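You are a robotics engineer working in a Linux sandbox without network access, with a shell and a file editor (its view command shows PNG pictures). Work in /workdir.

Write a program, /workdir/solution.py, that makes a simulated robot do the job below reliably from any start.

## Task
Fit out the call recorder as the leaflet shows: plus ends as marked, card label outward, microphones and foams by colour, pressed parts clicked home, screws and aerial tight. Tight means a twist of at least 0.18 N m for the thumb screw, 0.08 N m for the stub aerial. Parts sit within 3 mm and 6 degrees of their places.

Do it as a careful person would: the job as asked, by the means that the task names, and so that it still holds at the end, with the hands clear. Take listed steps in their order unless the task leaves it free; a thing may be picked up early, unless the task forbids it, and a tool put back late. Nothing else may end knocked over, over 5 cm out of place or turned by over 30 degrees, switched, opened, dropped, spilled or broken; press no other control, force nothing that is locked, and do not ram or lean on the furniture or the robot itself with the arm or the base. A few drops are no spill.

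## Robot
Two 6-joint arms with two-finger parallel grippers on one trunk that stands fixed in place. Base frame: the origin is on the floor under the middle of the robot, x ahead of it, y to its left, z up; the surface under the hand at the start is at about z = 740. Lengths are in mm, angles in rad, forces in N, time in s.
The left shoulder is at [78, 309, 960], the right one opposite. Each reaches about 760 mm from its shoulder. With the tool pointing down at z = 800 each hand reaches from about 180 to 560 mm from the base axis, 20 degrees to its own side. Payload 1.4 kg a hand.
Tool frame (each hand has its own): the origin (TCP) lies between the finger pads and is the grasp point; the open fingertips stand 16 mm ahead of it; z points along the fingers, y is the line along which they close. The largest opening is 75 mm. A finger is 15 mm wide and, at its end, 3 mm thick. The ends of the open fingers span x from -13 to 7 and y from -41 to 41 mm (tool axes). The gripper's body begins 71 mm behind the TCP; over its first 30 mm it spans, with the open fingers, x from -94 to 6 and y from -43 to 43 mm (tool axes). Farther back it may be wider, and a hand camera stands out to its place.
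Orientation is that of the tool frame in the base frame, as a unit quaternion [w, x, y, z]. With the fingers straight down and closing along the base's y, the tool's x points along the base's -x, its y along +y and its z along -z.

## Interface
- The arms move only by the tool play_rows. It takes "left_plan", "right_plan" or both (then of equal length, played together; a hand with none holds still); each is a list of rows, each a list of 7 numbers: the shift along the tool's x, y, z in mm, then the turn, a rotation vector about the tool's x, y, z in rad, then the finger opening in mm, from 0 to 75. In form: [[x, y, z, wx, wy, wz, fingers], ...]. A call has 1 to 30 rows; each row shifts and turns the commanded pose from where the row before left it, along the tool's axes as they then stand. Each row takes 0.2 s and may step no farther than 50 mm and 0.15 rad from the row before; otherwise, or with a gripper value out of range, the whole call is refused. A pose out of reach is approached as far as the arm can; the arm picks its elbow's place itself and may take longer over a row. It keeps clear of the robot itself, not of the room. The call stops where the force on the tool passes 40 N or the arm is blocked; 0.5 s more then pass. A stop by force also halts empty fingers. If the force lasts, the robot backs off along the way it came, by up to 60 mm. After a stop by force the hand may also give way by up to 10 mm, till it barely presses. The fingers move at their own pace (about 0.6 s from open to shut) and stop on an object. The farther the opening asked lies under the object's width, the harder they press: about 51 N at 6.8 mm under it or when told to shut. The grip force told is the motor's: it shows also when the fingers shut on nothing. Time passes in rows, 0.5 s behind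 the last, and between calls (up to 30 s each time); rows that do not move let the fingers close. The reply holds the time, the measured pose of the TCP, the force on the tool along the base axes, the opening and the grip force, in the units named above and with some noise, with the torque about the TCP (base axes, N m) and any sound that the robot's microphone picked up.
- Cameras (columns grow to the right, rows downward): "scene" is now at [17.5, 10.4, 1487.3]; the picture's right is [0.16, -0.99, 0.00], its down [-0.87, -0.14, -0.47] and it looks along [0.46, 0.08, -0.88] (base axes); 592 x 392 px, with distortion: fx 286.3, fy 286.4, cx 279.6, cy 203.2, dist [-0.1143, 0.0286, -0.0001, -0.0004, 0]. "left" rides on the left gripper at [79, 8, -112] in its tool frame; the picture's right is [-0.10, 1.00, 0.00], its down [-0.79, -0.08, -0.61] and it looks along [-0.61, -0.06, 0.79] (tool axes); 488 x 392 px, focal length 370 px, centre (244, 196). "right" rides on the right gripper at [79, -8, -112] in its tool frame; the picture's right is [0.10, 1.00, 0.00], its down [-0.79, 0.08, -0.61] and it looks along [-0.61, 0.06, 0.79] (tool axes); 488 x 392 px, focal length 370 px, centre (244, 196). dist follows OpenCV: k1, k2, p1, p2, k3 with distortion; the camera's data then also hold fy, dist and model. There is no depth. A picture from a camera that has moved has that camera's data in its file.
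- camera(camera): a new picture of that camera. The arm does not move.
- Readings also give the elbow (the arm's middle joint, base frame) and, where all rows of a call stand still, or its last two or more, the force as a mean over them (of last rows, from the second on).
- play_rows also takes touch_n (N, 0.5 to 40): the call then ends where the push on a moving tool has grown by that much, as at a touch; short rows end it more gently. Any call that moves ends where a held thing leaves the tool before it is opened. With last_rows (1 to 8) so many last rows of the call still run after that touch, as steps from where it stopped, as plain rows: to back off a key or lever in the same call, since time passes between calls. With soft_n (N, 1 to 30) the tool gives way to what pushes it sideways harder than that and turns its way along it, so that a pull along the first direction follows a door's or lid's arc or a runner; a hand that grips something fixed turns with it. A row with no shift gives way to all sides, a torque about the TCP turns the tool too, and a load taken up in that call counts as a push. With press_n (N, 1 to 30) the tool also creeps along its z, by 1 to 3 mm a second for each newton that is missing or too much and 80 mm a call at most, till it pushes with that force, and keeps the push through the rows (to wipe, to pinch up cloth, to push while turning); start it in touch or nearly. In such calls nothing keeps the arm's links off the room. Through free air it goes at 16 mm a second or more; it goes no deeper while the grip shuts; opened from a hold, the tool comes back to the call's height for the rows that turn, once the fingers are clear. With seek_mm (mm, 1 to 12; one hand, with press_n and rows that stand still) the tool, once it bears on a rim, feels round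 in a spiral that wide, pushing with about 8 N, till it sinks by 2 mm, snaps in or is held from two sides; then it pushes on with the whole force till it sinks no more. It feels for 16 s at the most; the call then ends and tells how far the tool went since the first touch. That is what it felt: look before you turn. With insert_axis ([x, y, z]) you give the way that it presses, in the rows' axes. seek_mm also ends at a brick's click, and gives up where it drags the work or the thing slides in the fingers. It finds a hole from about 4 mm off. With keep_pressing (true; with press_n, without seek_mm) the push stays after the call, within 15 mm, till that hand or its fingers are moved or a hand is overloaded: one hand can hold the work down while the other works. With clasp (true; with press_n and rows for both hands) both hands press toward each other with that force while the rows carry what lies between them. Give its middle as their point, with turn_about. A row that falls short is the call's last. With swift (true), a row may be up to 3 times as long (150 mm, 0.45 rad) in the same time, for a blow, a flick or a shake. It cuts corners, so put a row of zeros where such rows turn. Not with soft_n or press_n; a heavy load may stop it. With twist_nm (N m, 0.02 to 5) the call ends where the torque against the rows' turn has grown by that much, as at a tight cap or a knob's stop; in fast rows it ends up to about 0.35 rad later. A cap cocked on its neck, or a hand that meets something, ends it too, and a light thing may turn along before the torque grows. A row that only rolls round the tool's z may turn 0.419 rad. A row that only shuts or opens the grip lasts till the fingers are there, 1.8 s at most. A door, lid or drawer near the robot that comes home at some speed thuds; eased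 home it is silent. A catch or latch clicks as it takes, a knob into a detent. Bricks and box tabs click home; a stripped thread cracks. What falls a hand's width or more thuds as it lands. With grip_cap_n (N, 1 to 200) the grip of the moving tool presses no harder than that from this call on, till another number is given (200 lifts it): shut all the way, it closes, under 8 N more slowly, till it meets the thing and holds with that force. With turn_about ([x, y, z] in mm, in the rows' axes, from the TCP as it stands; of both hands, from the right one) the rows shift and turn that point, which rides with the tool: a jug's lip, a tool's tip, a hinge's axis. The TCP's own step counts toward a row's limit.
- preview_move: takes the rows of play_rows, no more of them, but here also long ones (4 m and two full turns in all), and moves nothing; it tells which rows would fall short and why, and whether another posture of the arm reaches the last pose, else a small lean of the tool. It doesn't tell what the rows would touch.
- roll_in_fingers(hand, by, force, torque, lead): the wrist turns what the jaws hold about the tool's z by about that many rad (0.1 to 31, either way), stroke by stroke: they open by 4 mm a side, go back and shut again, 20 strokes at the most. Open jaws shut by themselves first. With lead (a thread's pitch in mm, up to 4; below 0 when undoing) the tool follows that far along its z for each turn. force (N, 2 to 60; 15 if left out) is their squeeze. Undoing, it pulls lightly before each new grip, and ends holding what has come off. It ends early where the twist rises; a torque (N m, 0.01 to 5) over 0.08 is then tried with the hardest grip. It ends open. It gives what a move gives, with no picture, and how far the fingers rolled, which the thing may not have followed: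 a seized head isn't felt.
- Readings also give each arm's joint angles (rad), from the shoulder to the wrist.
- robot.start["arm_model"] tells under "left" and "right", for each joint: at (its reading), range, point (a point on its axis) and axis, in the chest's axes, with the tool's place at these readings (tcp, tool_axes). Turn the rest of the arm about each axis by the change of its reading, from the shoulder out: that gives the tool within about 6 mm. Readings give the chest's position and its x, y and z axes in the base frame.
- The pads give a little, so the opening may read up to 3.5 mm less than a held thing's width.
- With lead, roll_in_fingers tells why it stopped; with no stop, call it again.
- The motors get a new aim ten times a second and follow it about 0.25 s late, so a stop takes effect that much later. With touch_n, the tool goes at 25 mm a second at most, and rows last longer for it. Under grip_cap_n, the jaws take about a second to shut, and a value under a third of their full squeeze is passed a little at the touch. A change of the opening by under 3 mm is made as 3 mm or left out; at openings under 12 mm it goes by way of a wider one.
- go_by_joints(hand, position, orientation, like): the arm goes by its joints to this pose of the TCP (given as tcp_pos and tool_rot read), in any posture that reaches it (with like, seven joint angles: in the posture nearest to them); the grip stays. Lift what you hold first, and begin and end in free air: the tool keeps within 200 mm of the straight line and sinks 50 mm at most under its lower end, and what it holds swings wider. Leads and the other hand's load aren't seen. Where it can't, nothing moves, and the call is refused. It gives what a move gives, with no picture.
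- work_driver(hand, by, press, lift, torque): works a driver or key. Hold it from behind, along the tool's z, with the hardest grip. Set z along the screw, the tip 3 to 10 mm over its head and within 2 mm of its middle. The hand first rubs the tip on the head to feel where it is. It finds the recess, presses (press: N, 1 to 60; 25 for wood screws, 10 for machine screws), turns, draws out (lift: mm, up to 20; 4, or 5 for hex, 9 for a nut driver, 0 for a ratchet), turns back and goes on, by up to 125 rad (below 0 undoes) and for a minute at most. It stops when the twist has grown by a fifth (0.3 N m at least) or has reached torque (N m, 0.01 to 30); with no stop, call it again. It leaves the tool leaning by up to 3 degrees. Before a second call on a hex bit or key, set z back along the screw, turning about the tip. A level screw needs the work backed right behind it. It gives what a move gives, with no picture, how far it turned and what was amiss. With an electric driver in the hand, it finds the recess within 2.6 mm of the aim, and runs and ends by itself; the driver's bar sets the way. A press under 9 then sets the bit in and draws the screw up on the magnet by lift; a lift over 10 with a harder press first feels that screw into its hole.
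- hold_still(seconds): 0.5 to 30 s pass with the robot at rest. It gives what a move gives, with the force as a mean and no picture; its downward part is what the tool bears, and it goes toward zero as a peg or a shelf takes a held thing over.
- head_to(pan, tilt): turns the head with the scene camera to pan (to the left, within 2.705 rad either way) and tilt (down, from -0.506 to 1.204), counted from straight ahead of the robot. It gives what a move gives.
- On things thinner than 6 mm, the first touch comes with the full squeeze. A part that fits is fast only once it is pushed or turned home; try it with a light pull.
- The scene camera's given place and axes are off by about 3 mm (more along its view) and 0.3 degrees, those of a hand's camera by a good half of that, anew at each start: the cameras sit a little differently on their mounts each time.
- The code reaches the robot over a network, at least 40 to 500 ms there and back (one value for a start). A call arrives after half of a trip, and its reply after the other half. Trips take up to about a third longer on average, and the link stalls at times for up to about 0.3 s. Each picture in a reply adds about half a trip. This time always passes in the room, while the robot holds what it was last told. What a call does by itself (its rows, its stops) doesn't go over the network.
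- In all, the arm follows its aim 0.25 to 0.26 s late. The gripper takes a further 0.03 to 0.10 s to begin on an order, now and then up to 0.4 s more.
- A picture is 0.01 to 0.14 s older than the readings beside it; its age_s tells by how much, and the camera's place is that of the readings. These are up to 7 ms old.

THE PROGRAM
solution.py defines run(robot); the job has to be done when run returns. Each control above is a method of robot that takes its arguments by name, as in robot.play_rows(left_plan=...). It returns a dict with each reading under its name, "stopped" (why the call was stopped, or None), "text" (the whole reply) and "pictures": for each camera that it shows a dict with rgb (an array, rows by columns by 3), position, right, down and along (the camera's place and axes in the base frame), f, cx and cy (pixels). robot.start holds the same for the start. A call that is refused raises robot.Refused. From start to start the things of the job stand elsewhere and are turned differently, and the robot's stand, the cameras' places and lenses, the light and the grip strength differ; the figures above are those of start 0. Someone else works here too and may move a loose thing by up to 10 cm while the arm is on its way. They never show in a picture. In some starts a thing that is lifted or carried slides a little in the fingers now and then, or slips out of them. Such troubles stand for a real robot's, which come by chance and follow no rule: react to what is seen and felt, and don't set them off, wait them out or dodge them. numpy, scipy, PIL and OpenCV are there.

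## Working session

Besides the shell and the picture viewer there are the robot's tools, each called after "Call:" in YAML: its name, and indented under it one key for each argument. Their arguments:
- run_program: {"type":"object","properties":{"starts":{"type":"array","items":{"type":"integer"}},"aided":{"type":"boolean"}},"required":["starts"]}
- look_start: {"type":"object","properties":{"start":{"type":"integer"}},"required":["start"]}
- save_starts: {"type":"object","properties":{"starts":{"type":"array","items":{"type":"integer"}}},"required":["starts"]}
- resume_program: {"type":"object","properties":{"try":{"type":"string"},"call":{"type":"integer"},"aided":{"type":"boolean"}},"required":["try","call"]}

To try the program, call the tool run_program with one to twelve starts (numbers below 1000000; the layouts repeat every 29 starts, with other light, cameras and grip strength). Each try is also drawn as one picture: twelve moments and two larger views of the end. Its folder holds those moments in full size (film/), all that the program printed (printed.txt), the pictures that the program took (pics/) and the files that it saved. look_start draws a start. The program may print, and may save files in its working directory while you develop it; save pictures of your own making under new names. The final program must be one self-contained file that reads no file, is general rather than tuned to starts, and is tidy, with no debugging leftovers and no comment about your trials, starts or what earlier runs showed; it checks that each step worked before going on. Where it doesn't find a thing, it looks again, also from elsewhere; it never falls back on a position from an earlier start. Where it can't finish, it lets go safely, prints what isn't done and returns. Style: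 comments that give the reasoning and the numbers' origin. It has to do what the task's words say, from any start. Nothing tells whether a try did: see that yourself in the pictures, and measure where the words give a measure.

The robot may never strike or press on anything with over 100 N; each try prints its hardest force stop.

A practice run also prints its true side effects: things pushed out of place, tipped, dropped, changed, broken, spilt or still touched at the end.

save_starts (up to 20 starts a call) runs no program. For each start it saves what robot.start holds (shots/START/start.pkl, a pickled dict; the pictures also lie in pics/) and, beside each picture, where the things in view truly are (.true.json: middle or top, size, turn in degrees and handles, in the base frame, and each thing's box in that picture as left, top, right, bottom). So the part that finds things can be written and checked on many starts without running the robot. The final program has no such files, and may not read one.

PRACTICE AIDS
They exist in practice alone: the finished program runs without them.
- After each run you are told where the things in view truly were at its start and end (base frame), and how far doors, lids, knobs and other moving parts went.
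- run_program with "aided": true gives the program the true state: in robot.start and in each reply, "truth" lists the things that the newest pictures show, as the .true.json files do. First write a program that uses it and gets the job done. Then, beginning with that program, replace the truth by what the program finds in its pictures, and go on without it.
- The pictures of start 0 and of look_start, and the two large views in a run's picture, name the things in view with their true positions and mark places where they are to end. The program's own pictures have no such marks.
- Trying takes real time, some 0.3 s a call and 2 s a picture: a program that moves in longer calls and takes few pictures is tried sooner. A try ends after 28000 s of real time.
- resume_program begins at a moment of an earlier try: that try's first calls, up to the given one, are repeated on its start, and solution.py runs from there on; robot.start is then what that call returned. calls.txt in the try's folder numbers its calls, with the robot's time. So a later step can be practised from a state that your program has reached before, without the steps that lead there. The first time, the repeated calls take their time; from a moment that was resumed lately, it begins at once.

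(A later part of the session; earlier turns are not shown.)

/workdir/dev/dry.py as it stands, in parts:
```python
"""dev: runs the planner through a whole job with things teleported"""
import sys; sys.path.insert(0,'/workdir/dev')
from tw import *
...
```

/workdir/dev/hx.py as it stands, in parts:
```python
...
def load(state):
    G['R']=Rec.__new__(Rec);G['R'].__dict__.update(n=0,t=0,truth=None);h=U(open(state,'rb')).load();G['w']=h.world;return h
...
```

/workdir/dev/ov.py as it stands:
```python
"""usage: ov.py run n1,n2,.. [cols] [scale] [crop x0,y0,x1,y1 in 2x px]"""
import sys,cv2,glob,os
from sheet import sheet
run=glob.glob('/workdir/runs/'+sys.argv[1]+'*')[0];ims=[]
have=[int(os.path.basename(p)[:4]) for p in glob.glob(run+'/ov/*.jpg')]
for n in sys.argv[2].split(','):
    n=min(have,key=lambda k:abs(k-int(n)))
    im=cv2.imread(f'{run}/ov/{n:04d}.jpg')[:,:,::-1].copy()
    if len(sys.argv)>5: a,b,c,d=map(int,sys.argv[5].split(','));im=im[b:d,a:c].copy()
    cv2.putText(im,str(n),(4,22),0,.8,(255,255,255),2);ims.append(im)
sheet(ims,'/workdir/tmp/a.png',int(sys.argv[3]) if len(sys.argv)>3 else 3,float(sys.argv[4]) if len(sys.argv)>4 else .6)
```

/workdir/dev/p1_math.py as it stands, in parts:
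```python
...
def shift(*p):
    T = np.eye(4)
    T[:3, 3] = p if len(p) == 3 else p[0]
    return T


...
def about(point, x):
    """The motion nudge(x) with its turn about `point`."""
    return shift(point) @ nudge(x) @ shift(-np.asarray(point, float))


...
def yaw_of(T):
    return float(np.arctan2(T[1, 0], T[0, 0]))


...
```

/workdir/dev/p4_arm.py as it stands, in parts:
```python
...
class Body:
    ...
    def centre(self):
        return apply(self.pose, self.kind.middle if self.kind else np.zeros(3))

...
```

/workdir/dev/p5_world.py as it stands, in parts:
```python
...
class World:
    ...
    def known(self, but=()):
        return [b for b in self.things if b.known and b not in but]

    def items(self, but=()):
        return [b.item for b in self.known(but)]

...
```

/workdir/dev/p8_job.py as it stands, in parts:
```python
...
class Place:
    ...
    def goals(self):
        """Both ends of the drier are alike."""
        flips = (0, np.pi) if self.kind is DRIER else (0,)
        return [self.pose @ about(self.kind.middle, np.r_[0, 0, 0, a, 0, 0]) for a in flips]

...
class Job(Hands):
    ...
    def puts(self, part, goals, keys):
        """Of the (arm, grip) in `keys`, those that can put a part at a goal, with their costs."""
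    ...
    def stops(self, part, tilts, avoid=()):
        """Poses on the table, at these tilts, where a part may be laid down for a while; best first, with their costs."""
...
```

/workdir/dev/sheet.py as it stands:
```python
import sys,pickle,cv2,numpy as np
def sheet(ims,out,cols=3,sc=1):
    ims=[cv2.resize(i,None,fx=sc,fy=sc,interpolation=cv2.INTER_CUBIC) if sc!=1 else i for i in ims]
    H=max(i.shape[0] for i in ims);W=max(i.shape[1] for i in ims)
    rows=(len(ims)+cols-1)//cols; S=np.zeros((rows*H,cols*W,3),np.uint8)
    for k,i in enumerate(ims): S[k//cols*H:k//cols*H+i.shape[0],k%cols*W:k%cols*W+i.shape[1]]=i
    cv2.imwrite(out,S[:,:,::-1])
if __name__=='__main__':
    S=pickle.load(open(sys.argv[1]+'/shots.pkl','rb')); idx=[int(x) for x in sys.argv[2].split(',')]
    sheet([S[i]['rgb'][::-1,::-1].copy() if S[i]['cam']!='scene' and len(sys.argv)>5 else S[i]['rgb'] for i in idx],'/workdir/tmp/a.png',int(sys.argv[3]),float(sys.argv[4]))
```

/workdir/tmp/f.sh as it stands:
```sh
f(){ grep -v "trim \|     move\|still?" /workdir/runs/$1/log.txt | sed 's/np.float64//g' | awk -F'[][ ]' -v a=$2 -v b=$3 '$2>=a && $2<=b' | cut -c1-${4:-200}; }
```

Call:
run_program:
  starts: [60,68,66,69]
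  aided: true

```text
start 60: the program ran to its end; ended at 820 s after 411 calls; force stops 0; side effects: none; picture: runs/028_start60/film.png
truly, at the start (base frame, mm): recorder case middle [506.0, -158.0, 764.0], turned -88.0 degrees; drier canister middle [674.0, -80.0, 755.0], turned -109.0 degrees; recorder lid middle [664.0, 257.0, 760.0], turned -81.0 degrees; recorder cell middle [334.0, 3.0, 753.0], turned -178.0 degrees; recorder cell middle [660.0, -218.0, 753.0], turned -98.0 degrees; recorder cell middle [470.0, 42.0, 762.0], turned 47.0 degrees; recorder cell middle [312.0, 116.0, 753.0], turned -92.0 degrees; memory card middle [442.0, 196.0, 765.0], turned -94.0 degrees; thumb screw middle [277.0, -415.0, 753.0], turned 95.0 degrees; thumb screw middle [352.0, -591.0, 752.0], turned -150.0 degrees; stub aerial middle [532.0, -522.0, 804.0], turned -111.0 degrees; red microphone middle [626.0, -392.0, 750.0], turned -166.0 degrees; red foam windshield middle [531.0, -344.0, 790.0], turned -111.0 degrees; cell board middle [472.0, 116.0, 750.0], turned -94.0 degrees; drilled block middle [529.0, -440.0, 759.0], turned -111.0 degrees
truly, at the end (base frame, mm): recorder case middle [356.0, -122.0, 764.0], turned 180.0 degrees; recorder lid middle [356.0, -101.0, 782.0], turned 180.0 degrees; recorder cell middle [334.0, 3.0, 753.0], turned -178.0 degrees; recorder cell middle [660.0, -218.0, 753.0], turned -98.0 degrees; recorder cell middle [470.0, 42.0, 762.0], turned 47.0 degrees; recorder cell middle [312.0, 116.0, 753.0], turned -92.0 degrees; thumb screw middle [277.0, -415.0, 753.0], turned 95.0 degrees; thumb screw middle [352.0, -591.0, 752.0], turned -150.0 degrees; stub aerial middle [532.0, -522.0, 804.0], turned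 -111.0 degrees; red microphone middle [626.0, -392.0, 750.0], turned -166.0 degrees; yellow microphone middle [568.0, -423.0, 790.0], turned -111.0 degrees; red foam windshield middle [531.0, -344.0, 790.0], turned -111.0 degrees; yellow foam windshield middle [509.0, -400.0, 790.0], turned -111.0 degrees; cell board middle [472.0, 116.0, 750.0], turned -94.0 degrees; drilled block middle [529.0, -440.0, 759.0], turned -111.0 degrees
t 820 calls 411 undone ['cell', 'cell', 'cell', 'cell', 'thumb screw', 'thumb screw', 'aerial', 'red microphone', 'yellow microphone', 'red foam', 'yellow foam']

start 68: the program ran to its end; ended at 461 s after 289 calls; force stops 0; side effects: none; picture: runs/028_start68/film.png
truly, at the start (base frame, mm): recorder case middle [480.0, 60.0, 764.0], turned 10.0 degrees; drier canister middle [691.0, 172.0, 755.0], turned 28.0 degrees; recorder lid middle [732.0, 513.0, 760.0], turned -177.0 degrees; recorder cell middle [382.0, 531.0, 753.0], turned 131.0 degrees; recorder cell middle [517.0, 526.0, 753.0], turned -48.0 degrees; recorder cell middle [309.0, 140.0, 753.0], turned 58.0 degrees; memory card middle [480.0, 443.0, 765.0], turned -90.0 degrees; thumb screw middle [480.0, -205.0, 770.0], turned -90.0 degrees; thumb screw middle [600.0, -355.0, 752.0], turned -75.0 degrees; stub aerial middle [542.0, -250.0, 804.0], turned -90.0 degrees; red microphone middle [618.0, -85.0, 750.0], turned -94.0 degrees; yellow microphone middle [607.0, -189.0, 750.0], turned -90.0 degrees; red foam windshield middle [477.0, -85.0, 790.0], turned -90.0 degrees; yellow foam windshield middle [477.0, -145.0, 790.0], turned -90.0 degrees; cell board middle [515.0, 365.0, 750.0], turned -90.0 degrees; drilled block middle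 [510.0, -175.0, 759.0], turned -90.0 degrees
truly, at the end (base frame, mm): recorder case middle [302.0, -48.0, 764.0], turned -90.0 degrees; recorder lid middle [281.0, -48.0, 782.0], turned -90.0 degrees; recorder cell middle [382.0, 531.0, 753.0], turned 131.0 degrees; recorder cell middle [682.0, 303.0, 753.0], turned -70.0 degrees; recorder cell middle [514.0, 526.0, 753.0], turned -50.0 degrees; recorder cell middle [309.0, 140.0, 753.0], turned 58.0 degrees; thumb screw middle [600.0, -355.0, 752.0], turned -75.0 degrees; stub aerial middle [542.0, -250.0, 804.0], turned -90.0 degrees; red microphone middle [618.0, -85.0, 750.0], turned -94.0 degrees; yellow microphone middle [607.0, -189.0, 750.0], turned -90.0 degrees; drilled block middle [510.0, -175.0, 759.0], turned -90.0 degrees
t 461 calls 289 undone ['cell', 'cell', 'cell', 'cell', 'thumb screw', 'thumb screw', 'aerial', 'red microphone', 'yellow microphone', 'red foam', 'yellow foam']

start 66: the program ran to its end; ended at 692 s after 383 calls; force stops 0; side effects: none; picture: runs/028_start66/film.png
truly, at the start (base frame, mm): recorder case middle [380.0, 74.0, 764.0], turned -3.0 degrees; drier canister middle [370.0, 436.0, 755.0], turned -171.0 degrees; recorder lid middle [701.0, 463.0, 760.0], turned -96.0 degrees; recorder cell middle [395.0, 222.0, 753.0], turned 146.0 degrees; recorder cell middle [609.0, 134.0, 753.0], turned -78.0 degrees; recorder cell middle [317.0, 307.0, 753.0], turned -72.0 degrees; memory card middle [486.0, 428.0, 765.0], turned -89.0 degrees; thumb screw middle [405.0, -246.0, 753.0], turned -52.0 degrees; thumb screw middle [548.0, -351.0, 752.0], turned -103.0 degrees; red microphone middle [585.0, -43.0, 750.0], turned -141.0 degrees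; yellow microphone middle [618.0, -165.0, 750.0], turned -91.0 degrees; red foam windshield middle [477.0, -85.0, 790.0], turned -90.0 degrees; yellow foam windshield middle [477.0, -145.0, 790.0], turned -90.0 degrees; drilled block middle [510.0, -175.0, 759.0], turned -90.0 degrees; cell board middle [522.0, 351.0, 750.0], turned -89.0 degrees
truly, at the end (base frame, mm): recorder case middle [327.0, -24.0, 764.0], turned 90.0 degrees; drier canister middle [324.0, 42.0, 761.0], turned 160.0 degrees; recorder lid middle [664.0, 264.0, 760.0], turned -102.0 degrees; recorder cell middle [526.0, 309.0, 762.0], turned -92.0 degrees; recorder cell middle [395.0, 222.0, 753.0], turned 146.0 degrees; recorder cell middle [608.0, 131.0, 753.0], turned -78.0 degrees; recorder cell middle [317.0, 307.0, 753.0], turned -72.0 degrees; memory card middle [372.0, 42.0, 762.0], turned 91.0 degrees; thumb screw middle [405.0, -246.0, 753.0], turned -52.0 degrees; thumb screw middle [548.0, -351.0, 752.0], turned -103.0 degrees; stub aerial middle [542.0, -250.0, 804.0], turned -90.0 degrees; red microphone middle [585.0, -43.0, 750.0], turned -141.0 degrees; yellow microphone middle [618.0, -165.0, 750.0], turned -91.0 degrees; red foam windshield middle [477.0, -85.0, 790.0], turned -90.0 degrees; yellow foam windshield middle [477.0, -145.0, 790.0], turned -90.0 degrees; cell board middle [519.0, 351.0, 750.0], turned -90.0 degrees
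t 692 calls 383 undone ['cell', 'cell', 'cell', 'cell', 'lid', 'thumb screw', 'thumb screw', 'aerial', 'red microphone', 'yellow microphone', 'red foam', 'yellow foam']

start 69: the program ran to its end; ended at 986 s after 533 calls; force stops 0; side effects: none; picture: runs/028_start69/film.png
truly, at the start (base frame, mm): recorder case middle [478.0, -50.0, 764.0], turned -90.0 degrees; drier canister middle [600.0, -11.0, 755.0], turned 70.0 degrees; recorder lid middle [691.0, 261.0, 760.0], turned -81.0 degrees; recorder cell middle [338.0, -102.0, 753.0], turned -154.0 degrees; recorder cell middle [299.0, -37.0, 753.0], turned -114.0 degrees; recorder cell middle [445.0, 404.0, 753.0], turned -1.0 degrees; recorder cell middle [456.0, 78.0, 753.0], turned 0.0 degrees; memory card middle [430.0, 293.0, 765.0], turned -90.0 degrees; thumb screw middle [355.0, -238.0, 753.0], turned -89.0 degrees; thumb screw middle [300.0, -416.0, 752.0], turned -136.0 degrees; stub aerial middle [492.0, -400.0, 804.0], turned -90.0 degrees; red microphone middle [565.0, -208.0, 750.0], turned -38.0 degrees; yellow microphone middle [584.0, -274.0, 750.0], turned -69.0 degrees; red foam windshield middle [427.0, -235.0, 790.0], turned -90.0 degrees; yellow foam windshield middle [427.0, -295.0, 790.0], turned -90.0 degrees; drilled block middle [460.0, -325.0, 759.0], turned -90.0 degrees
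truly, at the end (base frame, mm): recorder case middle [339.0, -48.0, 764.0], turned -120.0 degrees; drier canister middle [308.0, -106.0, 761.0], turned 104.0 degrees; recorder lid middle [559.0, -37.0, 760.0], turned -91.0 degrees; recorder cell middle [315.0, 203.0, 753.0], turned 46.0 degrees; recorder cell middle [270.0, 127.0, 753.0], turned 45.0 degrees; recorder cell middle [445.0, 404.0, 753.0], turned -1.0 degrees; recorder cell middle [456.0, 78.0, 753.0], turned 0.0 degrees; memory card middle [266.0, -83.0, 762.0], turned -119.0 degrees; thumb screw middle [355.0, -238.0, 753.0], turned -89.0 degrees; stub aerial middle [492.0, -400.0, 804.0], turned -90.0 degrees; red microphone middle [565.0, -208.0, 750.0], turned -38.0 degrees; yellow microphone middle [584.0, -274.0, 750.0], turned -69.0 degrees; red foam windshield middle [427.0, -235.0, 790.0], turned -90.0 degrees; yellow foam windshield middle [427.0, -295.0, 790.0], turned -90.0 degrees; cell board middle [464.0, 215.0, 750.0], turned -90.0 degrees; leaflet middle [851.0, -144.0, 873.0], turned -97.0 degrees
t 985 calls 533 undone ['cell', 'cell', 'cell', 'cell', 'lid', 'thumb screw', 'thumb screw', 'aerial', 'red microphone', 'yellow microphone', 'red foam', 'yellow foam']
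```

```bash
cd /workdir; for s in 60 68 66 69; do echo "== $s"; grep "!!\|check \|relay\|case to\|lost\|thud\|crack\|touch\|drawn\|upright\|hop\|drag \|dragged\|=====" runs/028_start$s/log.txt | sed 's/np.float64//g; s/  */ /g' | cut -c1-135; done
```

```text
== 60
[19 62] lost aerial
[26 79] lost block
[29 84] lost red microphone
[29 84] lost yellow microphone
[44 124] lost red microphone
[47 132] lost block
[50 139] lost red microphone
[67 182] lost red microphone
[74 200] lost red microphone
[78 216] lost red microphone
[92 256] lost red microphone
[105 286] lost red microphone
[111 300] lost red microphone
[111 300] lost red microphone
[117 315] lost red microphone
[120 320] case to [ 350. -125.] 3.14 right 45 [-0.02 0.5 -0.87] []
[148 376] ===== card card left 3.9 [-0.03 -0.26 -0.97] [442.0, 196.0, 765.0] yaw -94.0 tilt 0
[178 434] touch [0.79 2.36 8.39] [-1.9, 2.5, 3.6]
[181 439] hop [0.24 0.13] -> [ 1.51 -1.05 8.15] [-2.4, 2.4, 2.0] [1.4 1.22]
[184 443] drawn [ 6.27 -0.96 9.23] [3.0, -0.2, 4.0]
[187 448] drawn [ 7.56 -0.79 9.08] [0.4, 3.2, 3.5]
[190 453] drawn [ 8. -0.35 9.32] [1.7, 2.1, 3.6]
[191 455] upright [ 3.28 -0.66 9.25] [-1.9, 2.7, 2.9]
[194 460] !! Trying again: the card did not go down into its place
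[212 488] touch [-0.46 4.13 10.3 ] [0.7, 0.1, 6.4]
[222 503] hop [-0.54 -0.44] -> [-0.11 -0.82 8.39] [-1.1, 1.4, 3.9] [1.3 1.15]
[226 509] drawn [ 4.67 -0.59 7.66] [0.7, 1.6, 3.6]
[229 514] drawn [ 5.4 -0.34 7.73] [-0.1, 3.0, 3.5]
[232 519] drawn [ 5.58 -0. 7.58] [0.7, 3.0, 2.4]
[233 521] upright [ 1.04 -0.52 7.86] [-2.6, 2.8, 2.6]
[246 542] check card True True 1 True [1.26 0.52 0.02] [290.0, -76.0, 762.0] yaw -180.0 tilt 0 [356.0, -122.0, 764.0] yaw 180.0 tilt 0
[246 542] ===== drier drier right 4.1 [ 0.69 0.19 -0.7 ] [674.0, -80.0, 755.0] yaw -109.0 tilt 0
[283 607] hop [0.39 0.15] -> [1.42 0.33 4.38] [1.0, -1.7, 1.0] [1.08 1.66]
[290 617] check drier True False 0 True [ 0.72 -0.25 0.02] [289.0, -124.0, 761.0] yaw -33.0 tilt 0 [356.0, -122.0, 764.0] yaw 180.0 til
[290 617] relay lid left 15.6 [360. 320. 734.] [0. 0. 1.]
[317 672] ===== lid lid left 2.7 [ 0.18 0.18 -0.97] [367.0, 318.0, 760.0] yaw -135.0 tilt 0
[353 731] hop [ 0.21 -0.17] -> [-0.29 0.87 3.96] [0.3, 0.1, 0.0] [1.14 1.09]
[360 742] hop [-1.16 0.53] -> [-1.01 0.22 3.09] [-0.1, 1.4, -0.5] [1.14 1.09]
[367 752] hop [0.68 0.62] -> [1.95 0.59 4.04] [-1.4, 2.5, 0.3] [1.14 1.09]
[379 771] hop [-0.2 -1.47] -> [-0.32 -1.32 3.87] [-0.5, 2.6, -0.7] [1.14 1.09]
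[387 784] hop [ 2.04 -1.12] -> [ 2.34 -1.56 4.36] [-1.2, 3.8, 0.5] [1.14 1.09]
[399 802] hop [-0.06 0.58] -> [0.21 1.23 2.89] [-0.2, 1.8, -0.5] [1.14 1.09]
[411 820] check lid True False 1 True [ 1.12 -0.04 0. ] [356.0, -101.0, 782.0] yaw 180.0 tilt 0 [356.0, -122.0, 764.0] yaw 180.0 tilt 0
== 68
[28 59] case to [310. -50.] -1.57 left 45 [ 0.25 0.04 -0.97] []
[53 102] ===== card card left 3.0 [ 0.04 -0.23 -0.97] [480.0, 443.0, 765.0] yaw -90.0 tilt 0
[80 146] touch [-0.73 3.21 9.26] [-1.3, 2.0, 5.0]
[88 156] hop [0.05 0. ] -> [-0.3 -0.17 10.73] [0.3, 0.6, 1.0] [1.14 1.43]
[97 168] hop [ 0.06 -1.4 ] -> [ 0.23 -1.12 11.41] [-0.4, 1.3, 1.2] [1.14 1.43]
[107 181] hop [-0.08 1.79] -> [ 0.18 1.89 11.42] [-0.8, 1.5, 3.4] [1.14 1.43]
[112 188] hop [-0.14 0.25] -> [ 0.03 0.32 11.18] [-0.2, 0.5, 0.8] [1.14 1.43]
[117 194] hop [-0.04 -0.88] -> [-0.42 -1.05 10.08] [-1.8, 0.8, 1.1] [1.14 1.43]
[124 204] hop [-0.29 1.13] -> [-0.44 1.05 11.32] [-0.8, 0.2, 4.6] [1.14 1.43]
[129 210] hop [-0.07 -2.18] -> [-1.5 -1.55 8.22] [-0.4, 2.1, 2.1] [1.14 1.43]
[132 214] drawn [ 1.86 -0.56 8.04] [-0.7, 3.2, 4.4]
[136 220] drawn [ 4.61 -0.44 6.96] [-0.2, 1.6, 3.2]
[139 223] drawn [ 4.96 -0.72 6.98] [-0.9, 4.5, 4.0]
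[140 225] upright [ 0.71 -0.02 5.91] [0.8, -1.5, 2.4]
[150 238] check card True True 1 True [ 1.07 -0.08 0.02] [257.0, -114.0, 762.0] yaw -89.0 tilt 2 [302.0, -48.0, 764.0] yaw -90.0 tilt 0
[150 238] ===== drier drier left 4.2 [ 0.63 -0.19 -0.76] [691.0, 172.0, 755.0] yaw 28.0 tilt 0
[154 245] !! Trying again: there is no room for the hand
[157 250] ===== drier drier left 5.6 [ 0.69 0.13 -0.71] [691.0, 172.0, 755.0] yaw 28.0 tilt 0
[184 289] hop [0.19 0.28] -> [0.12 0.33 9.65] [-0.4, 2.1, 4.2] [1.36 1.3 ]
[193 301] hop [ 0.78 -1.57] -> [ 3.18 -3.95 10.42] [-2.0, 2.5, 4.5] [1.36 1.3 ]
[198 308] hop [-1.28 1.04] -> [-1.65 0.8 3.8 ] [-0.5, 0.7, 1.8] [1.36 1.3 ]
[205 316] check drier True False 0 True [2.55 0.43 0.01] [305.0, -115.0, 761.0] yaw -117.0 tilt 0 [302.0, -48.0, 764.0] yaw -90.0 tilt 
[210 330] drag lid left -1.06 [-86.6 50. 0. ] [ 0.83 0.26 -0.5 ] [-0.3 0.95 -0. ] [ 21.24 -12.26 6.53] [733.0, 512.0, 760.0] yaw -177.0
[224 362] dragged True [-80.54 60.25 0.06] [652.0, 572.0, 760.0] yaw -177.0 tilt 0
[229 368] relay lid left 9.9 [480. 120. 734.] [0. 0. 1.]
[254 406] ===== lid lid left 3.2 [-0. -0. -1.] [478.0, 125.0, 760.0] yaw 92.0 tilt 0
[279 448] hop [0.14 0.4 ] -> [-0.89 -0.1 0.74] [-0.7, -0.4, 1.4] [1.09 1.13]
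[289 461] check lid True False 1 True [0.76 0.92 0.01] [281.0, -48.0, 782.0] yaw -90.0 tilt 0 [302.0, -48.0, 764.0] yaw -90.0 tilt 0
== 66
[29 68] case to [310. -25.] 1.57 right 45 [ 0.26 -0.02 -0.97] []
[58 116] ===== card card left 2.5 [ 0.01 0. -1. ] [486.0, 428.0, 765.0] yaw -89.0 tilt 0
[88 168] touch [0.32 3.91 9.67] [-0.7, 0.6, 6.5]
[93 174] hop [ 0.15 -0.23] -> [1.71 0.31 8.44] [-0.9, -0.1, 0.9] [1.2 1.55]
[97 180] drawn [2.81 0.85 6.96] [-2.3, -0.1, 3.0]
[100 184] drawn [3.72 1.31 7. ] [-1.4, -1.0, 2.9]
[103 187] drawn [4.38 1.79 6.91] [-2.4, -0.9, 2.4]
[104 189] upright [-0.46 1.26 7.72] [-1.3, 1.0, 3.0]
[115 204] check card True True 1 True [ 0.79 -0.68 0.03] [372.0, 42.0, 762.0] yaw 91.0 tilt 1 [327.0, -24.0, 764.0] yaw 90.0 tilt 0
[115 204] ===== drier drier left 2.3 [-0.01 -0.02 -1. ] [370.0, 436.0, 755.0] yaw -171.0 tilt 0
[139 242] hop [0.09 0.18] -> [1.13 1.35 0.98] [-0.4, 0.6, 1.5] [1.15 1.11]
[149 254] check drier True False 1 True [1.21 0.09 0.02] [324.0, 42.0, 761.0] yaw 160.0 tilt 0 [327.0, -24.0, 764.0] yaw 90.0 tilt 0
[155 266] drag lid left -1.28 [-42. -72.75 0. ] [ 0.63 0.15 -0.76] [ 0.46 -0.86 0.21] [22.26 38.56 12.5 ] [701.0, 463.0, 760.0] yaw -96
[166 287] dragged False [-29.4 -50.92 0. ] [655.0, 376.0, 760.0] yaw -95.0 tilt 0
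[174 305] drag lid left -1.91 [20. 0. 0.] [ 0.92 0.12 -0.36] [-0.13 0.99 -0. ] [80.47 0. 18.51] [655.0, 377.0, 760.0] yaw -95.0 tilt 0
[185 321] dragged True [17.31 -3.69 0.03] [674.0, 378.0, 760.0] yaw -96.0 tilt 0
[192 334] drag lid left -1.21 [-14. -24.25 0. ] [ 0.64 0.08 -0.76] [-0.12 0.99 -0. ] [24.76 42.89 10.52] [674.0, 378.0, 760.0] yaw -96.
[204 352] dragged True [-17.75 -32.43 0.06] [656.0, 345.0, 760.0] yaw -96.0 tilt 0
[212 371] drag lid left -3.01 [ 24.25 -14. 0. ] [ 0.78 0.05 -0.62] [ 0.26 -0.93 0.25] [ 78.35 -45.24 16.52] [656.0, 345.0, 760.0] yaw -
[223 388] dragged True [ 23.14 -18.8 0.05] [680.0, 330.0, 760.0] yaw -99.0 tilt 0
[230 402] drag lid left -1.28 [-11.39 -42.5 0. ] [ 0.64 0.02 -0.76] [-0.76 -0.03 -0.64] [11.52 43.01 6.51] [680.0, 330.0, 760.0] yaw -9
[241 420] dragged True [ -0.22 -52.89 -0.2 ] [671.0, 274.0, 760.0] yaw -100.0 tilt 0
[251 442] drag lid left -1.58 [ 0. 20. 0.] [ 0.39 -0.02 -0.92] [ 0.25 -0.96 0.13] [ 0. -54.53 8.51] [671.0, 274.0, 760.0] yaw -100.0 ti
[263 461] dragged False [ 0. 14. 0.] [670.0, 312.0, 760.0] yaw -99.0 tilt 0
[270 480] drag lid left -1.73 [ -0. -20. 0.] [ 0.39 0. -0.92] [0.29 0.95 0.13] [ 0. 44.53 4.51] [670.0, 312.0, 760.0] yaw -99.0 tilt 0
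[285 504] dragged True [ 4.22 -26.92 0.01] [675.0, 281.0, 760.0] yaw -100.0 tilt 0
[293 526] drag lid left -1.43 [-10. 17.32 0. ] [ 0.64 -0.02 -0.76] [-0.76 0.03 -0.64] [ 17.26 -29.9 8.51] [675.0, 281.0, 760.0] yaw -10
[304 543] dragged True [-11.13 19.76 -0.04] [658.0, 305.0, 760.0] yaw -101.0 tilt 0
[312 560] drag lid left -2.93 [ 24.25 -14. 0. ] [ 0.78 0. -0.62] [ 0.2 -0.95 0.25] [ 74.02 -42.74 14.51] [658.0, 305.0, 760.0] yaw -101
[324 577] dragged True [ 25.08 -16.7 0.09] [683.0, 291.0, 760.0] yaw -104.0 tilt 0
[332 596] drag lid left -1.28 [-19.8 -19.8 0. ] [ 0.64 -0.02 -0.76] [ 0.02 1. -0. ] [31.49 31.49 10.5 ] [683.0, 291.0, 760.0] yaw -104.
[343 615] dragged True [-26.28 -25.24 0.06] [656.0, 266.0, 760.0] yaw -104.0 tilt 0
[352 638] drag lid left -2.43 [19.8 19.8 0. ] [ 0.87 -0.06 -0.5 ] [ 0.07 1. -0. ] [71.05 71.05 12.51] [656.0, 266.0, 760.0] yaw -104.0 
[365 658] dragged True [19.97 28.73 0.03] [675.0, 295.0, 760.0] yaw -102.0 tilt 0
[372 674] drag lid left -1.28 [-10. -17.32 0. ] [ 0.64 -0.01 -0.76] [-0.76 0.01 -0.64] [22.26 38.56 12.52] [675.0, 295.0, 760.0] yaw -1
[383 692] dragged True [-10.23 -29.82 0.08] [664.0, 264.0, 760.0] yaw -102.0 tilt 0
== 69
[39 117] case to [350. -50.] -2.09 right 45 [ 0. 0.5 -0.87] ['cell 1', 'cell 2']
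[39 117] relay cell 1 left 4.1 [262.99 102.99 752.71] [ 0.71 0.71 -0. ]
[66 173] case to [350. -50.] -2.09 right 45 [ 0. 0.5 -0.87] ['cell 2']
[66 173] relay cell 2 left 5.2 [302.99 182.99 752.71] [ 0.71 0.71 -0. ]
[95 229] case to [350. -50.] -2.09 right 45 [ 0. 0.5 -0.87] []
[123 284] ===== card card left 2.5 [ 0. -0. -1.] [430.0, 293.0, 765.0] yaw -90.0 tilt 0
[151 342] touch [-0.12 3.31 9.95] [-2.6, 2.3, 6.2]
[157 351] hop [0.27 0.02] -> [-0.54 -0.94 8.91] [0.0, 1.3, 1.2] [1.25 1.37]
[161 357] drawn [-3.6 -0.43 7.16] [-2.0, 0.6, 2.0]
[164 362] drawn [-4.3 -0.95 7.11] [-1.4, -0.7, 1.7]
[167 367] drawn [-5.12 -1.42 7.13] [-2.2, -0.4, 2.6]
[168 369] upright [-0.41 -1.07 7.33] [-2.2, 2.9, 3.0]
[179 386] check card True True 1 True [ 0.63 -0.49 0.02] [266.0, -83.0, 762.0] yaw -119.0 tilt 1 [339.0, -48.0, 764.0] yaw -120.0 tilt 
[179 386] ===== drier drier right 3.4 [ 0.58 0.28 -0.76] [600.0, -11.0, 755.0] yaw 70.0 tilt 0
[211 447] hop [-0.02 -0.13] -> [-0.25 -0. 9.47] [-3.7, -5.0, 10.3] [1.2 1.53]
[214 452] hop [1.64 0.3 ] -> [ 2.62 -0.24 4.13] [1.0, -0.6, 2.4] [1.2 1.53]
[221 462] check drier True False 0 True [ 1.18 -0.02 0. ] [308.0, -106.0, 761.0] yaw 104.0 tilt 0 [339.0, -48.0, 764.0] yaw -120.0 tilt
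[221 462] relay lid left 112.3 [560. -40. 734.] [0. 0. 1.]
[259 527] relay lid right 106.1 [560. -40. 734.] [0. 0. 1.]
[264 542] !! Trying again: the lid is not where it was
[270 554] lost lid
[278 580] relay lid right 108.4 [560. -40. 734.] [0. 0. 1.]
[307 637] relay lid right 107.4 [560. -40. 734.] [0. 0. 1.]
[332 675] relay lid right 107.4 [560. -40. 734.] [0. 0. 1.]
[362 716] relay lid right 107.4 [560. -40. 734.] [0. 0. 1.]
[386 752] relay lid right 107.4 [560. -40. 734.] [0. 0. 1.]
[411 789] relay lid right 107.4 [560. -40. 734.] [0. 0. 1.]
[434 823] relay lid right 107.4 [560. -40. 734.] [0. 0. 1.]
[458 860] relay lid right 107.4 [560. -40. 734.] [0. 0. 1.]
[483 897] relay lid right 107.4 [560. -40. 734.] [0. 0. 1.]
[496 916] !! Trying again: stopped in row 6 (right hand): the held thing left the tool; the commanded pose is now the measured one
[498 918] lost lid
[508 943] relay lid right 107.4 [560. -40. 734.] [0. 0. 1.]
```

```bash
cd /workdir && ls runs/028_start69/state runs/028_start66/state | head -50 | tr '\n' ' '; cat dev/dry.py; cat > tmp/t1.py <<'EOF'
import sys; sys.path.insert(0,'/workdir/dev')
from hx import *
import time
h=load('runs/028_start69/state/0307.pkl'); w=h.world
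for b in w.known(): print(b.name,b.centre.round(0),round(yaw_of(b.pose),2))
print(w.table)
place=h.places[6];part=w.lid
ends=h.puts(part,place.goals(),[(a,g) for a in w.arms for g in GRIPS[part.kind] if g.fits])
for (a,g),c in ends.items(): print(a.name,GRIPS[LID].index(g),c)
takes=h.planner.takes(part)
print([(a.name,GRIPS[LID].index(g),round(s.cost,1)) for (a,g),s in takes.items()])
st=list(h.stops(part,[0]));print(len(st)); print([(round(c,1),p[:2,3].round(0).tolist(),round(yaw_of(p),1)) for c,p in st[:40]])
EOF
python tmp/t1.py | sed 's/np.float64//g'
```

```text
runs/028_start66/state: 0058.pkl 0072.pkl 0115.pkl 0130.pkl 0149.pkl 0166.pkl 0185.pkl 0204.pkl 0223.pkl 0241.pkl 0263.pkl 0285.pkl 0304.pkl 0324.pkl 0343.pkl 0365.pkl  runs/028_start69/state: 0123.pkl 0136.pkl 0179.pkl 0198.pkl 0221.pkl 0259.pkl 0267.pkl 0307.pkl 0332.pkl 0362.pkl 0386.pkl 0411.pkl 0434.pkl 0458.pkl 0483.pkl 0499.pkl """dev: runs the planner through a whole job with things teleported"""
import sys; sys.path.insert(0,'/workdir/dev')
from tw import *
import p8_job
from p8_job import *
p8_job.truth_line=lambda b:None
TR=pickle.load(open('/workdir/tmp/truth9.pkl','rb'))
class Dry(Job):
    def __init__(s,n,poses):
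        Arm.resync=lambda a:None
        r=Fake(pickle.load(open(f'/workdir/shots/{n%29}/start.pkl','rb')));r.Refused=KeyboardInterrupt
        super().__init__(r);w=s.world;s.line=f'{n}:'
        w.table=np.array([[195,-600],[968,600.]])
        for b in w.things:
            if b.name in poses: b.put(poses[b.name],np.zeros(6));b.sure=True
        w.card.put(w.card.pose,np.zeros(6),w.board)
        for a in w.arms: s.park(a)
    def survey(s): pass
    def locate(s): pass
    def recover(s): pass
    def travel(s,arm,goal,rest=2):
        if goal is None or not(s.planner.route(arm,goal,25.) or s.planner.route(arm,goal,10.) or s.planner.route(arm,goal,3.)): s.line+=' NOROUTE'
        if goal is not None: arm.q=goal
    def lift(s,body,st):
        a=st.arm;s.park(s.world.other(a));s.travel(a,a.solve(st.raised(HOVER)));a.q=a.solve(st.tool)
        body.put(a.pose@inv(st.grip.pose),np.zeros(6),a);s.grips[a]=st.grip;s.st=st
        s.line+=f' {a.name[0].upper()}:{body.name[0]+body.name[-1] if " " in body.name else body.name}{np.degrees(np.arccos(min(1,-st.tool[2,2]))):.0f}';a.q=a.solve(st.raised(HOVER))
    def put(s,arm,goals,parent=None):
        b=s.world.held(arm);st=s.placing(arm,goals)
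        if st is None: s.line+=' BADPUT';raise Trouble('badput')
        s.travel(arm,arm.solve(st.raised(HOVER)));b.put(st.tool@b.local,np.zeros(6),parent);s.line+=f'>{np.degrees(np.arccos(min(1,-st.tool[2,2]))):.0f}';return st
    def set_down(s,arm,goal): s.put(arm,[goal]);s.line+='(T)'
    def fit(s,arm,place):
        b=s.world.held(arm)
        if b.kind is CARD: s.line+=' LEAN'+''.join('01'[s.placing(arm,[place.pose@turn(a*Y)]) is not None] for a in (-.22,.22))
        st=s.put(arm,place.goals(),place.host)
        if st.tool[2,2]<-.95 and not place.torque: place.felt=True
    def finish(s,part,place):
        if place.torque:
            run=max((s.sweep(a,part,part.pose,g) for a in s.world.arms for g in GRIPS[part.kind] if g.pose[2,2]<-.99),key=len);s.line+=f'(turn{len(run)})'
        elif not [x for x in s.planner.takes(part).values() if x.tool[2,2]<-.95 and x.grip.fits]: s.line+='(NOUP)'
        place.felt=True
    def drag(s,b):
        r=s.planner.rake(b);s.line+=f' DRAG:{b.name}{r and r[1][:2].round()}'
        if not r: raise Trouble('norake')
        b.put(shift(r[1]*.6)@b.pose,np.zeros(6))
    def persist(s,step,tries): return super().persist(step,min(tries,8))
if __name__=='__main__':
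  for n in list(map(int,sys.argv[1:])) or TR:
    t=time.time();j=Dry(n,TR[n][1]);j.work();c=j.world.case.pose;print(j.line,'| case',c[:2,3].round(),round(np.degrees(yaw_of(c))),round(time.time()-t),'s',flush=True)
case [342. -50. 764.] -2.09
lid [562. -40. 761.] -1.58
board [469. 213. 751.] -1.57
block [ 464. -329.  755.] 1.57
leaflet [ 756. -136.  871.] -0.12
red foam [ 431. -239.  790.] 0.14
yellow foam [ 431. -299.  790.] -0.03
red microphone [ 570. -211.  751.] 1.43
yellow microphone [ 589. -277.  750.] -2.82
cell 1 [273. 125. 754.] 2.38
cell 2 [318. 202. 754.] 0.79
cell 3 [448. 403. 753.] -2.3
cell 4 [460.  76. 754.] 0.0
aerial [ 496. -404.  804.] 0.02
screw 1 [ 304. -421.  753.] -2.99
screw 2 [ 359. -241.  752.] 0.68
card [269. -85. 763.] -2.09
drier [ 311. -109.  762.] -2.09
[[ 190.19 -695.83]
 [ 970.    486.42]]
left 0 2.058275451420235
left 1 1.2782360389186949
left 2 1.3040429004208653
left 3 1.9364276079618814
left 4 1.535397305277317
right 3 2.218159525761197
right 4 1.1955885637566397
right 5 1.2281245928830622
[('left', 13, (3.0)), ('left', 29, (2.4)), ('left', 60, (4.5)), ('right', 8, (4.1)), ('right', 9, (4.0)), ('right', 19, (3.1)), ('right', 20, (2.8)), ('right', 24, (2.8)), ('right', 25, (2.7)), ('right', 35, (2.0)), ('right', 36, (1.8)), ('right', 40, (3.4)), ('right', 41, (3.4)), ('right', 50, (3.2)), ('right', 51, (2.7)), ('right', 52, (2.7)), ('right', 59, (4.2)), ('right', 60, (4.2))]
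4
[((2.9), [560.0, -40.0], 0.8), ((2.9), [560.0, -40.0], 1.6), ((2.9), [560.0, -40.0], -2.4), ((2.9), [560.0, -40.0], -1.6)]
```

View /workdir/runs/028_start69/film.png

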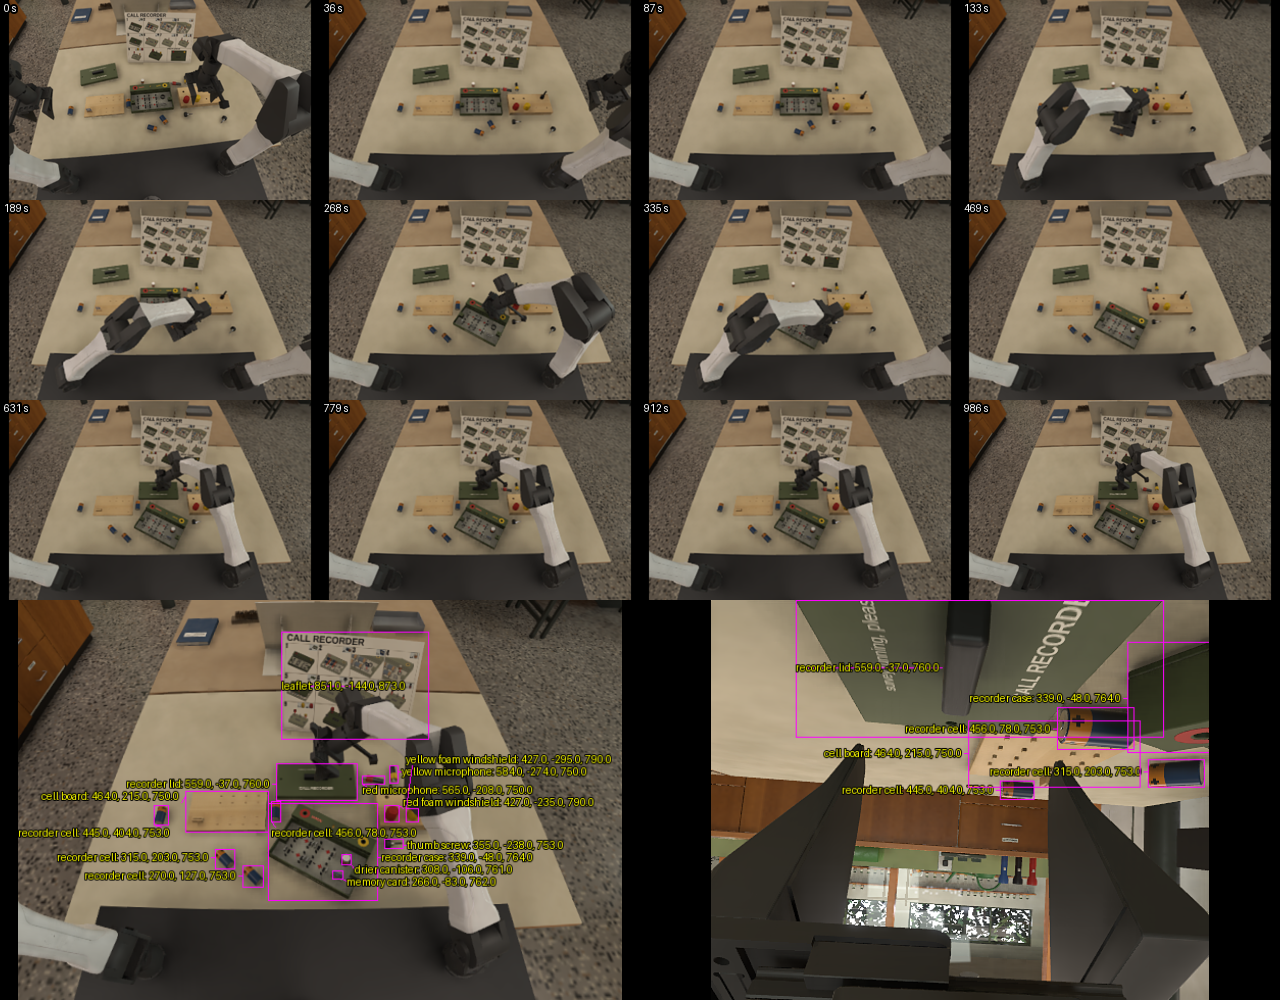

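```bash
cd /workdir && cat > tmp/t2.py <<'EOF'
import sys; sys.path.insert(0,'/workdir/dev')
from hx import *
import time
h=load('runs/028_start66/state/0204.pkl'); w=h.world
for b in w.known(): print(b.name,b.centre.round(0),round(yaw_of(b.pose),2),end='; ')
print([a.foot[:3,3] for a in w.arms])
lid=w.lid;t=time.time()
for dy in (-80,-40,0,40,80,120,160):
    print(dy,[len(h.planner.takes(lid,shift(dx,dy,0)@lid.pose)) for dx in (-60,-40,-20,0,20)])
print((time.time()-t)/35)
for a in (-.3,-.15,.15,.3): print(a,len(h.planner.takes(lid,about(lid.centre,np.r_[0,0,0,0,0,a])@lid.pose)))
EOF
python tmp/t2.py | sed 's/np.float64//g'; . tmp/f.sh; f 028_start60 0 120 150 | sed 's/  */ /g'
```

```text
case [315. -25. 765.] 1.57; lid [652. 346. 761.] -1.69; board [514. 352. 750.] -1.57; block [ 499. -177.  755.] 1.57; leaflet [767. -33. 870.] -0.01; red foam [467. -87. 790.] 0.01; yellow foam [ 466. -147.  790.] 0.0; red microphone [575. -45. 750.] -0.47; yellow microphone [ 607. -167.  750.] 2.69; cell 1 [308. 308. 753.] 0.48; cell 2 [387. 223. 753.] 1.02; cell 3 [602. 133. 752.] -1.42; cell 4 [520. 310. 762.] -0.87; aerial [ 531. -253.  804.] -0.08; screw 1 [ 393. -246.  753.] -0.99; screw 2 [ 536. -353.  753.] -0.3; card [362.  40. 764.] 1.57; drier [314.  41. 763.] 1.57; [array([ 54.74, 307.11, 961.12]), array([  73.93, -302.61,  962.25])]
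-80 [2, 2, 2, 2, 1]
-40 [3, 2, 2, 2, 1]
0 [2, 2, 2, 2, 1]
40 [6, 2, 2, 2, 1]
80 [15, 2, 2, 1, 1]
120 [15, 2, 2, 1, 1]
160 [14, 3, 1, 1, 0]
0.022207246507917132
-0.3 1
-0.15 2
0.15 2
0.3 2
[6 15] ink [np.float32(36.949776), np.float32(23.424675)]
[6 15] survey ov/0006.jpg
[10 30] inspect right [ 500.44 -155.21 764. ] doubt: ['lid', 'block', 'leaflet', 'red foam', 'yellow foam', 'red microphone', 'yellow microphone', '
[15 49] inspect left [659.44 258.95 760.5 ] doubt: ['block', 'leaflet', 'red foam', 'yellow foam', 'red microphone', 'yellow microphone', 'cell 1', 'c
[19 62] lost aerial
[19 62] inspect right [ 524.05 -437.32 755. ] doubt: ['leaflet', 'red microphone', 'yellow microphone', 'cell 1', 'cell 2', 'screw 1', 'screw 2', 'c
[22 67] inspect right [ 554.89 -563.54 750. ] doubt: ['block', 'leaflet', 'red microphone', 'yellow microphone', 'cell 1', 'cell 2', 'screw 1', 'scr
[26 79] lost block
[26 79] inspect right [ 525.26 -441.4 755.02] doubt: ['block', 'leaflet', 'red microphone', 'yellow microphone', 'cell 1', 'cell 2', 'screw 1', 'scr
[29 84] lost red microphone
[29 84] inspect right [ 555.61 -563.81 750. ] doubt: ['block', 'leaflet', 'red microphone', 'yellow microphone', 'cell 1', 'cell 2', 'screw 1', 'scr
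[29 84] lost yellow microphone
[33 99] inspect left [306.33 116.25 753. ] doubt: ['block', 'leaflet', 'red microphone', 'yellow microphone', 'cell 2', 'screw 1', 'screw 2'] ov/0033
[39 115] inspect right [ 653. -216.19 753. ] doubt: ['block', 'leaflet', 'red microphone', 'yellow microphone', 'screw 1', 'screw 2'] ov/0039.jpg
[44 124] lost red microphone
[44 124] inspect right [ 402.85 -549.42 750. ] doubt: ['block', 'leaflet', 'red microphone', 'yellow microphone'] ov/0044.jpg
[47 132] survey ov/0047.jpg
[47 132] lost block
[50 139] inspect right [ 565.55 -422.54 790. ] doubt: ['block', 'leaflet', 'red microphone'] ov/0050.jpg
[50 139] lost red microphone
[53 145] survey ov/0053.jpg
[56 152] inspect right [ 526.4 -439.43 755. ] doubt: ['leaflet', 'red microphone'] ov/0056.jpg
[60 163] inspect right [ 600. -200. 755.] doubt: ['leaflet', 'red microphone'] ov/0060.jpg
[64 175] inspect right [ 550. -200. 755.] doubt: ['leaflet', 'red microphone'] ov/0064.jpg
[67 182] lost red microphone
[67 182] inspect right [ 307.55 -569.99 750. ] doubt: ['leaflet', 'red microphone'] ov/0067.jpg
[71 195] inspect right [ 200. -400. 755.] doubt: ['leaflet', 'red microphone'] ov/0071.jpg
[74 200] inspect right [ 350. -350. 755.] doubt: ['leaflet', 'red microphone'] ov/0074.jpg
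[74 200] lost red microphone
[78 216] inspect left [800. 450. 755.] doubt: ['leaflet', 'red microphone'] ov/0078.jpg
[78 216] lost red microphone
[82 230] inspect right [ 800. -100. 755.] doubt: ['leaflet', 'red microphone'] ov/0082.jpg
[87 238] inspect right [ 800. -150. 755.] doubt: ['leaflet', 'red microphone'] ov/0087.jpg
[92 256] inspect left [700. 100. 755.] doubt: ['leaflet', 'red microphone'] ov/0092.jpg
[92 256] lost red microphone
[97 273] inspect right [ 800. -200. 755.] doubt: ['leaflet', 'red microphone'] ov/0097.jpg
[100 279] inspect right [650. 50. 755.] doubt: ['leaflet', 'red microphone'] ov/0100.jpg
[105 286] inspect right [475.53 -44.75 750. ] doubt: ['leaflet', 'red microphone'] ov/0105.jpg
[105 286] lost red microphone
[108 291] inspect right [550. -50. 755.] doubt: ['leaflet', 'red microphone'] ov/0108.jpg
[111 300] lost red microphone
[111 300] inspect right [449.27 -80.02 756.9 ] doubt: ['leaflet', 'red microphone'] ov/0111.jpg
[111 300] lost red microphone
[114 309] inspect right [ 750. -550. 755.] doubt: ['leaflet', 'red microphone'] ov/0114.jpg
[117 315] lost red microphone
[117 315] inspect right [ 435.92 -609.29 750. ] doubt: ['leaflet', 'red microphone'] ov/0117.jpg
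[120 320] inspect right [ 550. -450. 755.] doubt: ['leaflet'] ov/0120.jpg
[120 320] case: staying 77.69 best [(1.4), (1.5), (1.5)]
[120 320] case to [ 350. -125.] 3.14 right 45 [-0.02 0.5 -0.87] []
```

```bash
cd /workdir && python dev/ov.py 028_start60 19,22,26,29,50,56 3 0.5
```

```text
(no output)
```

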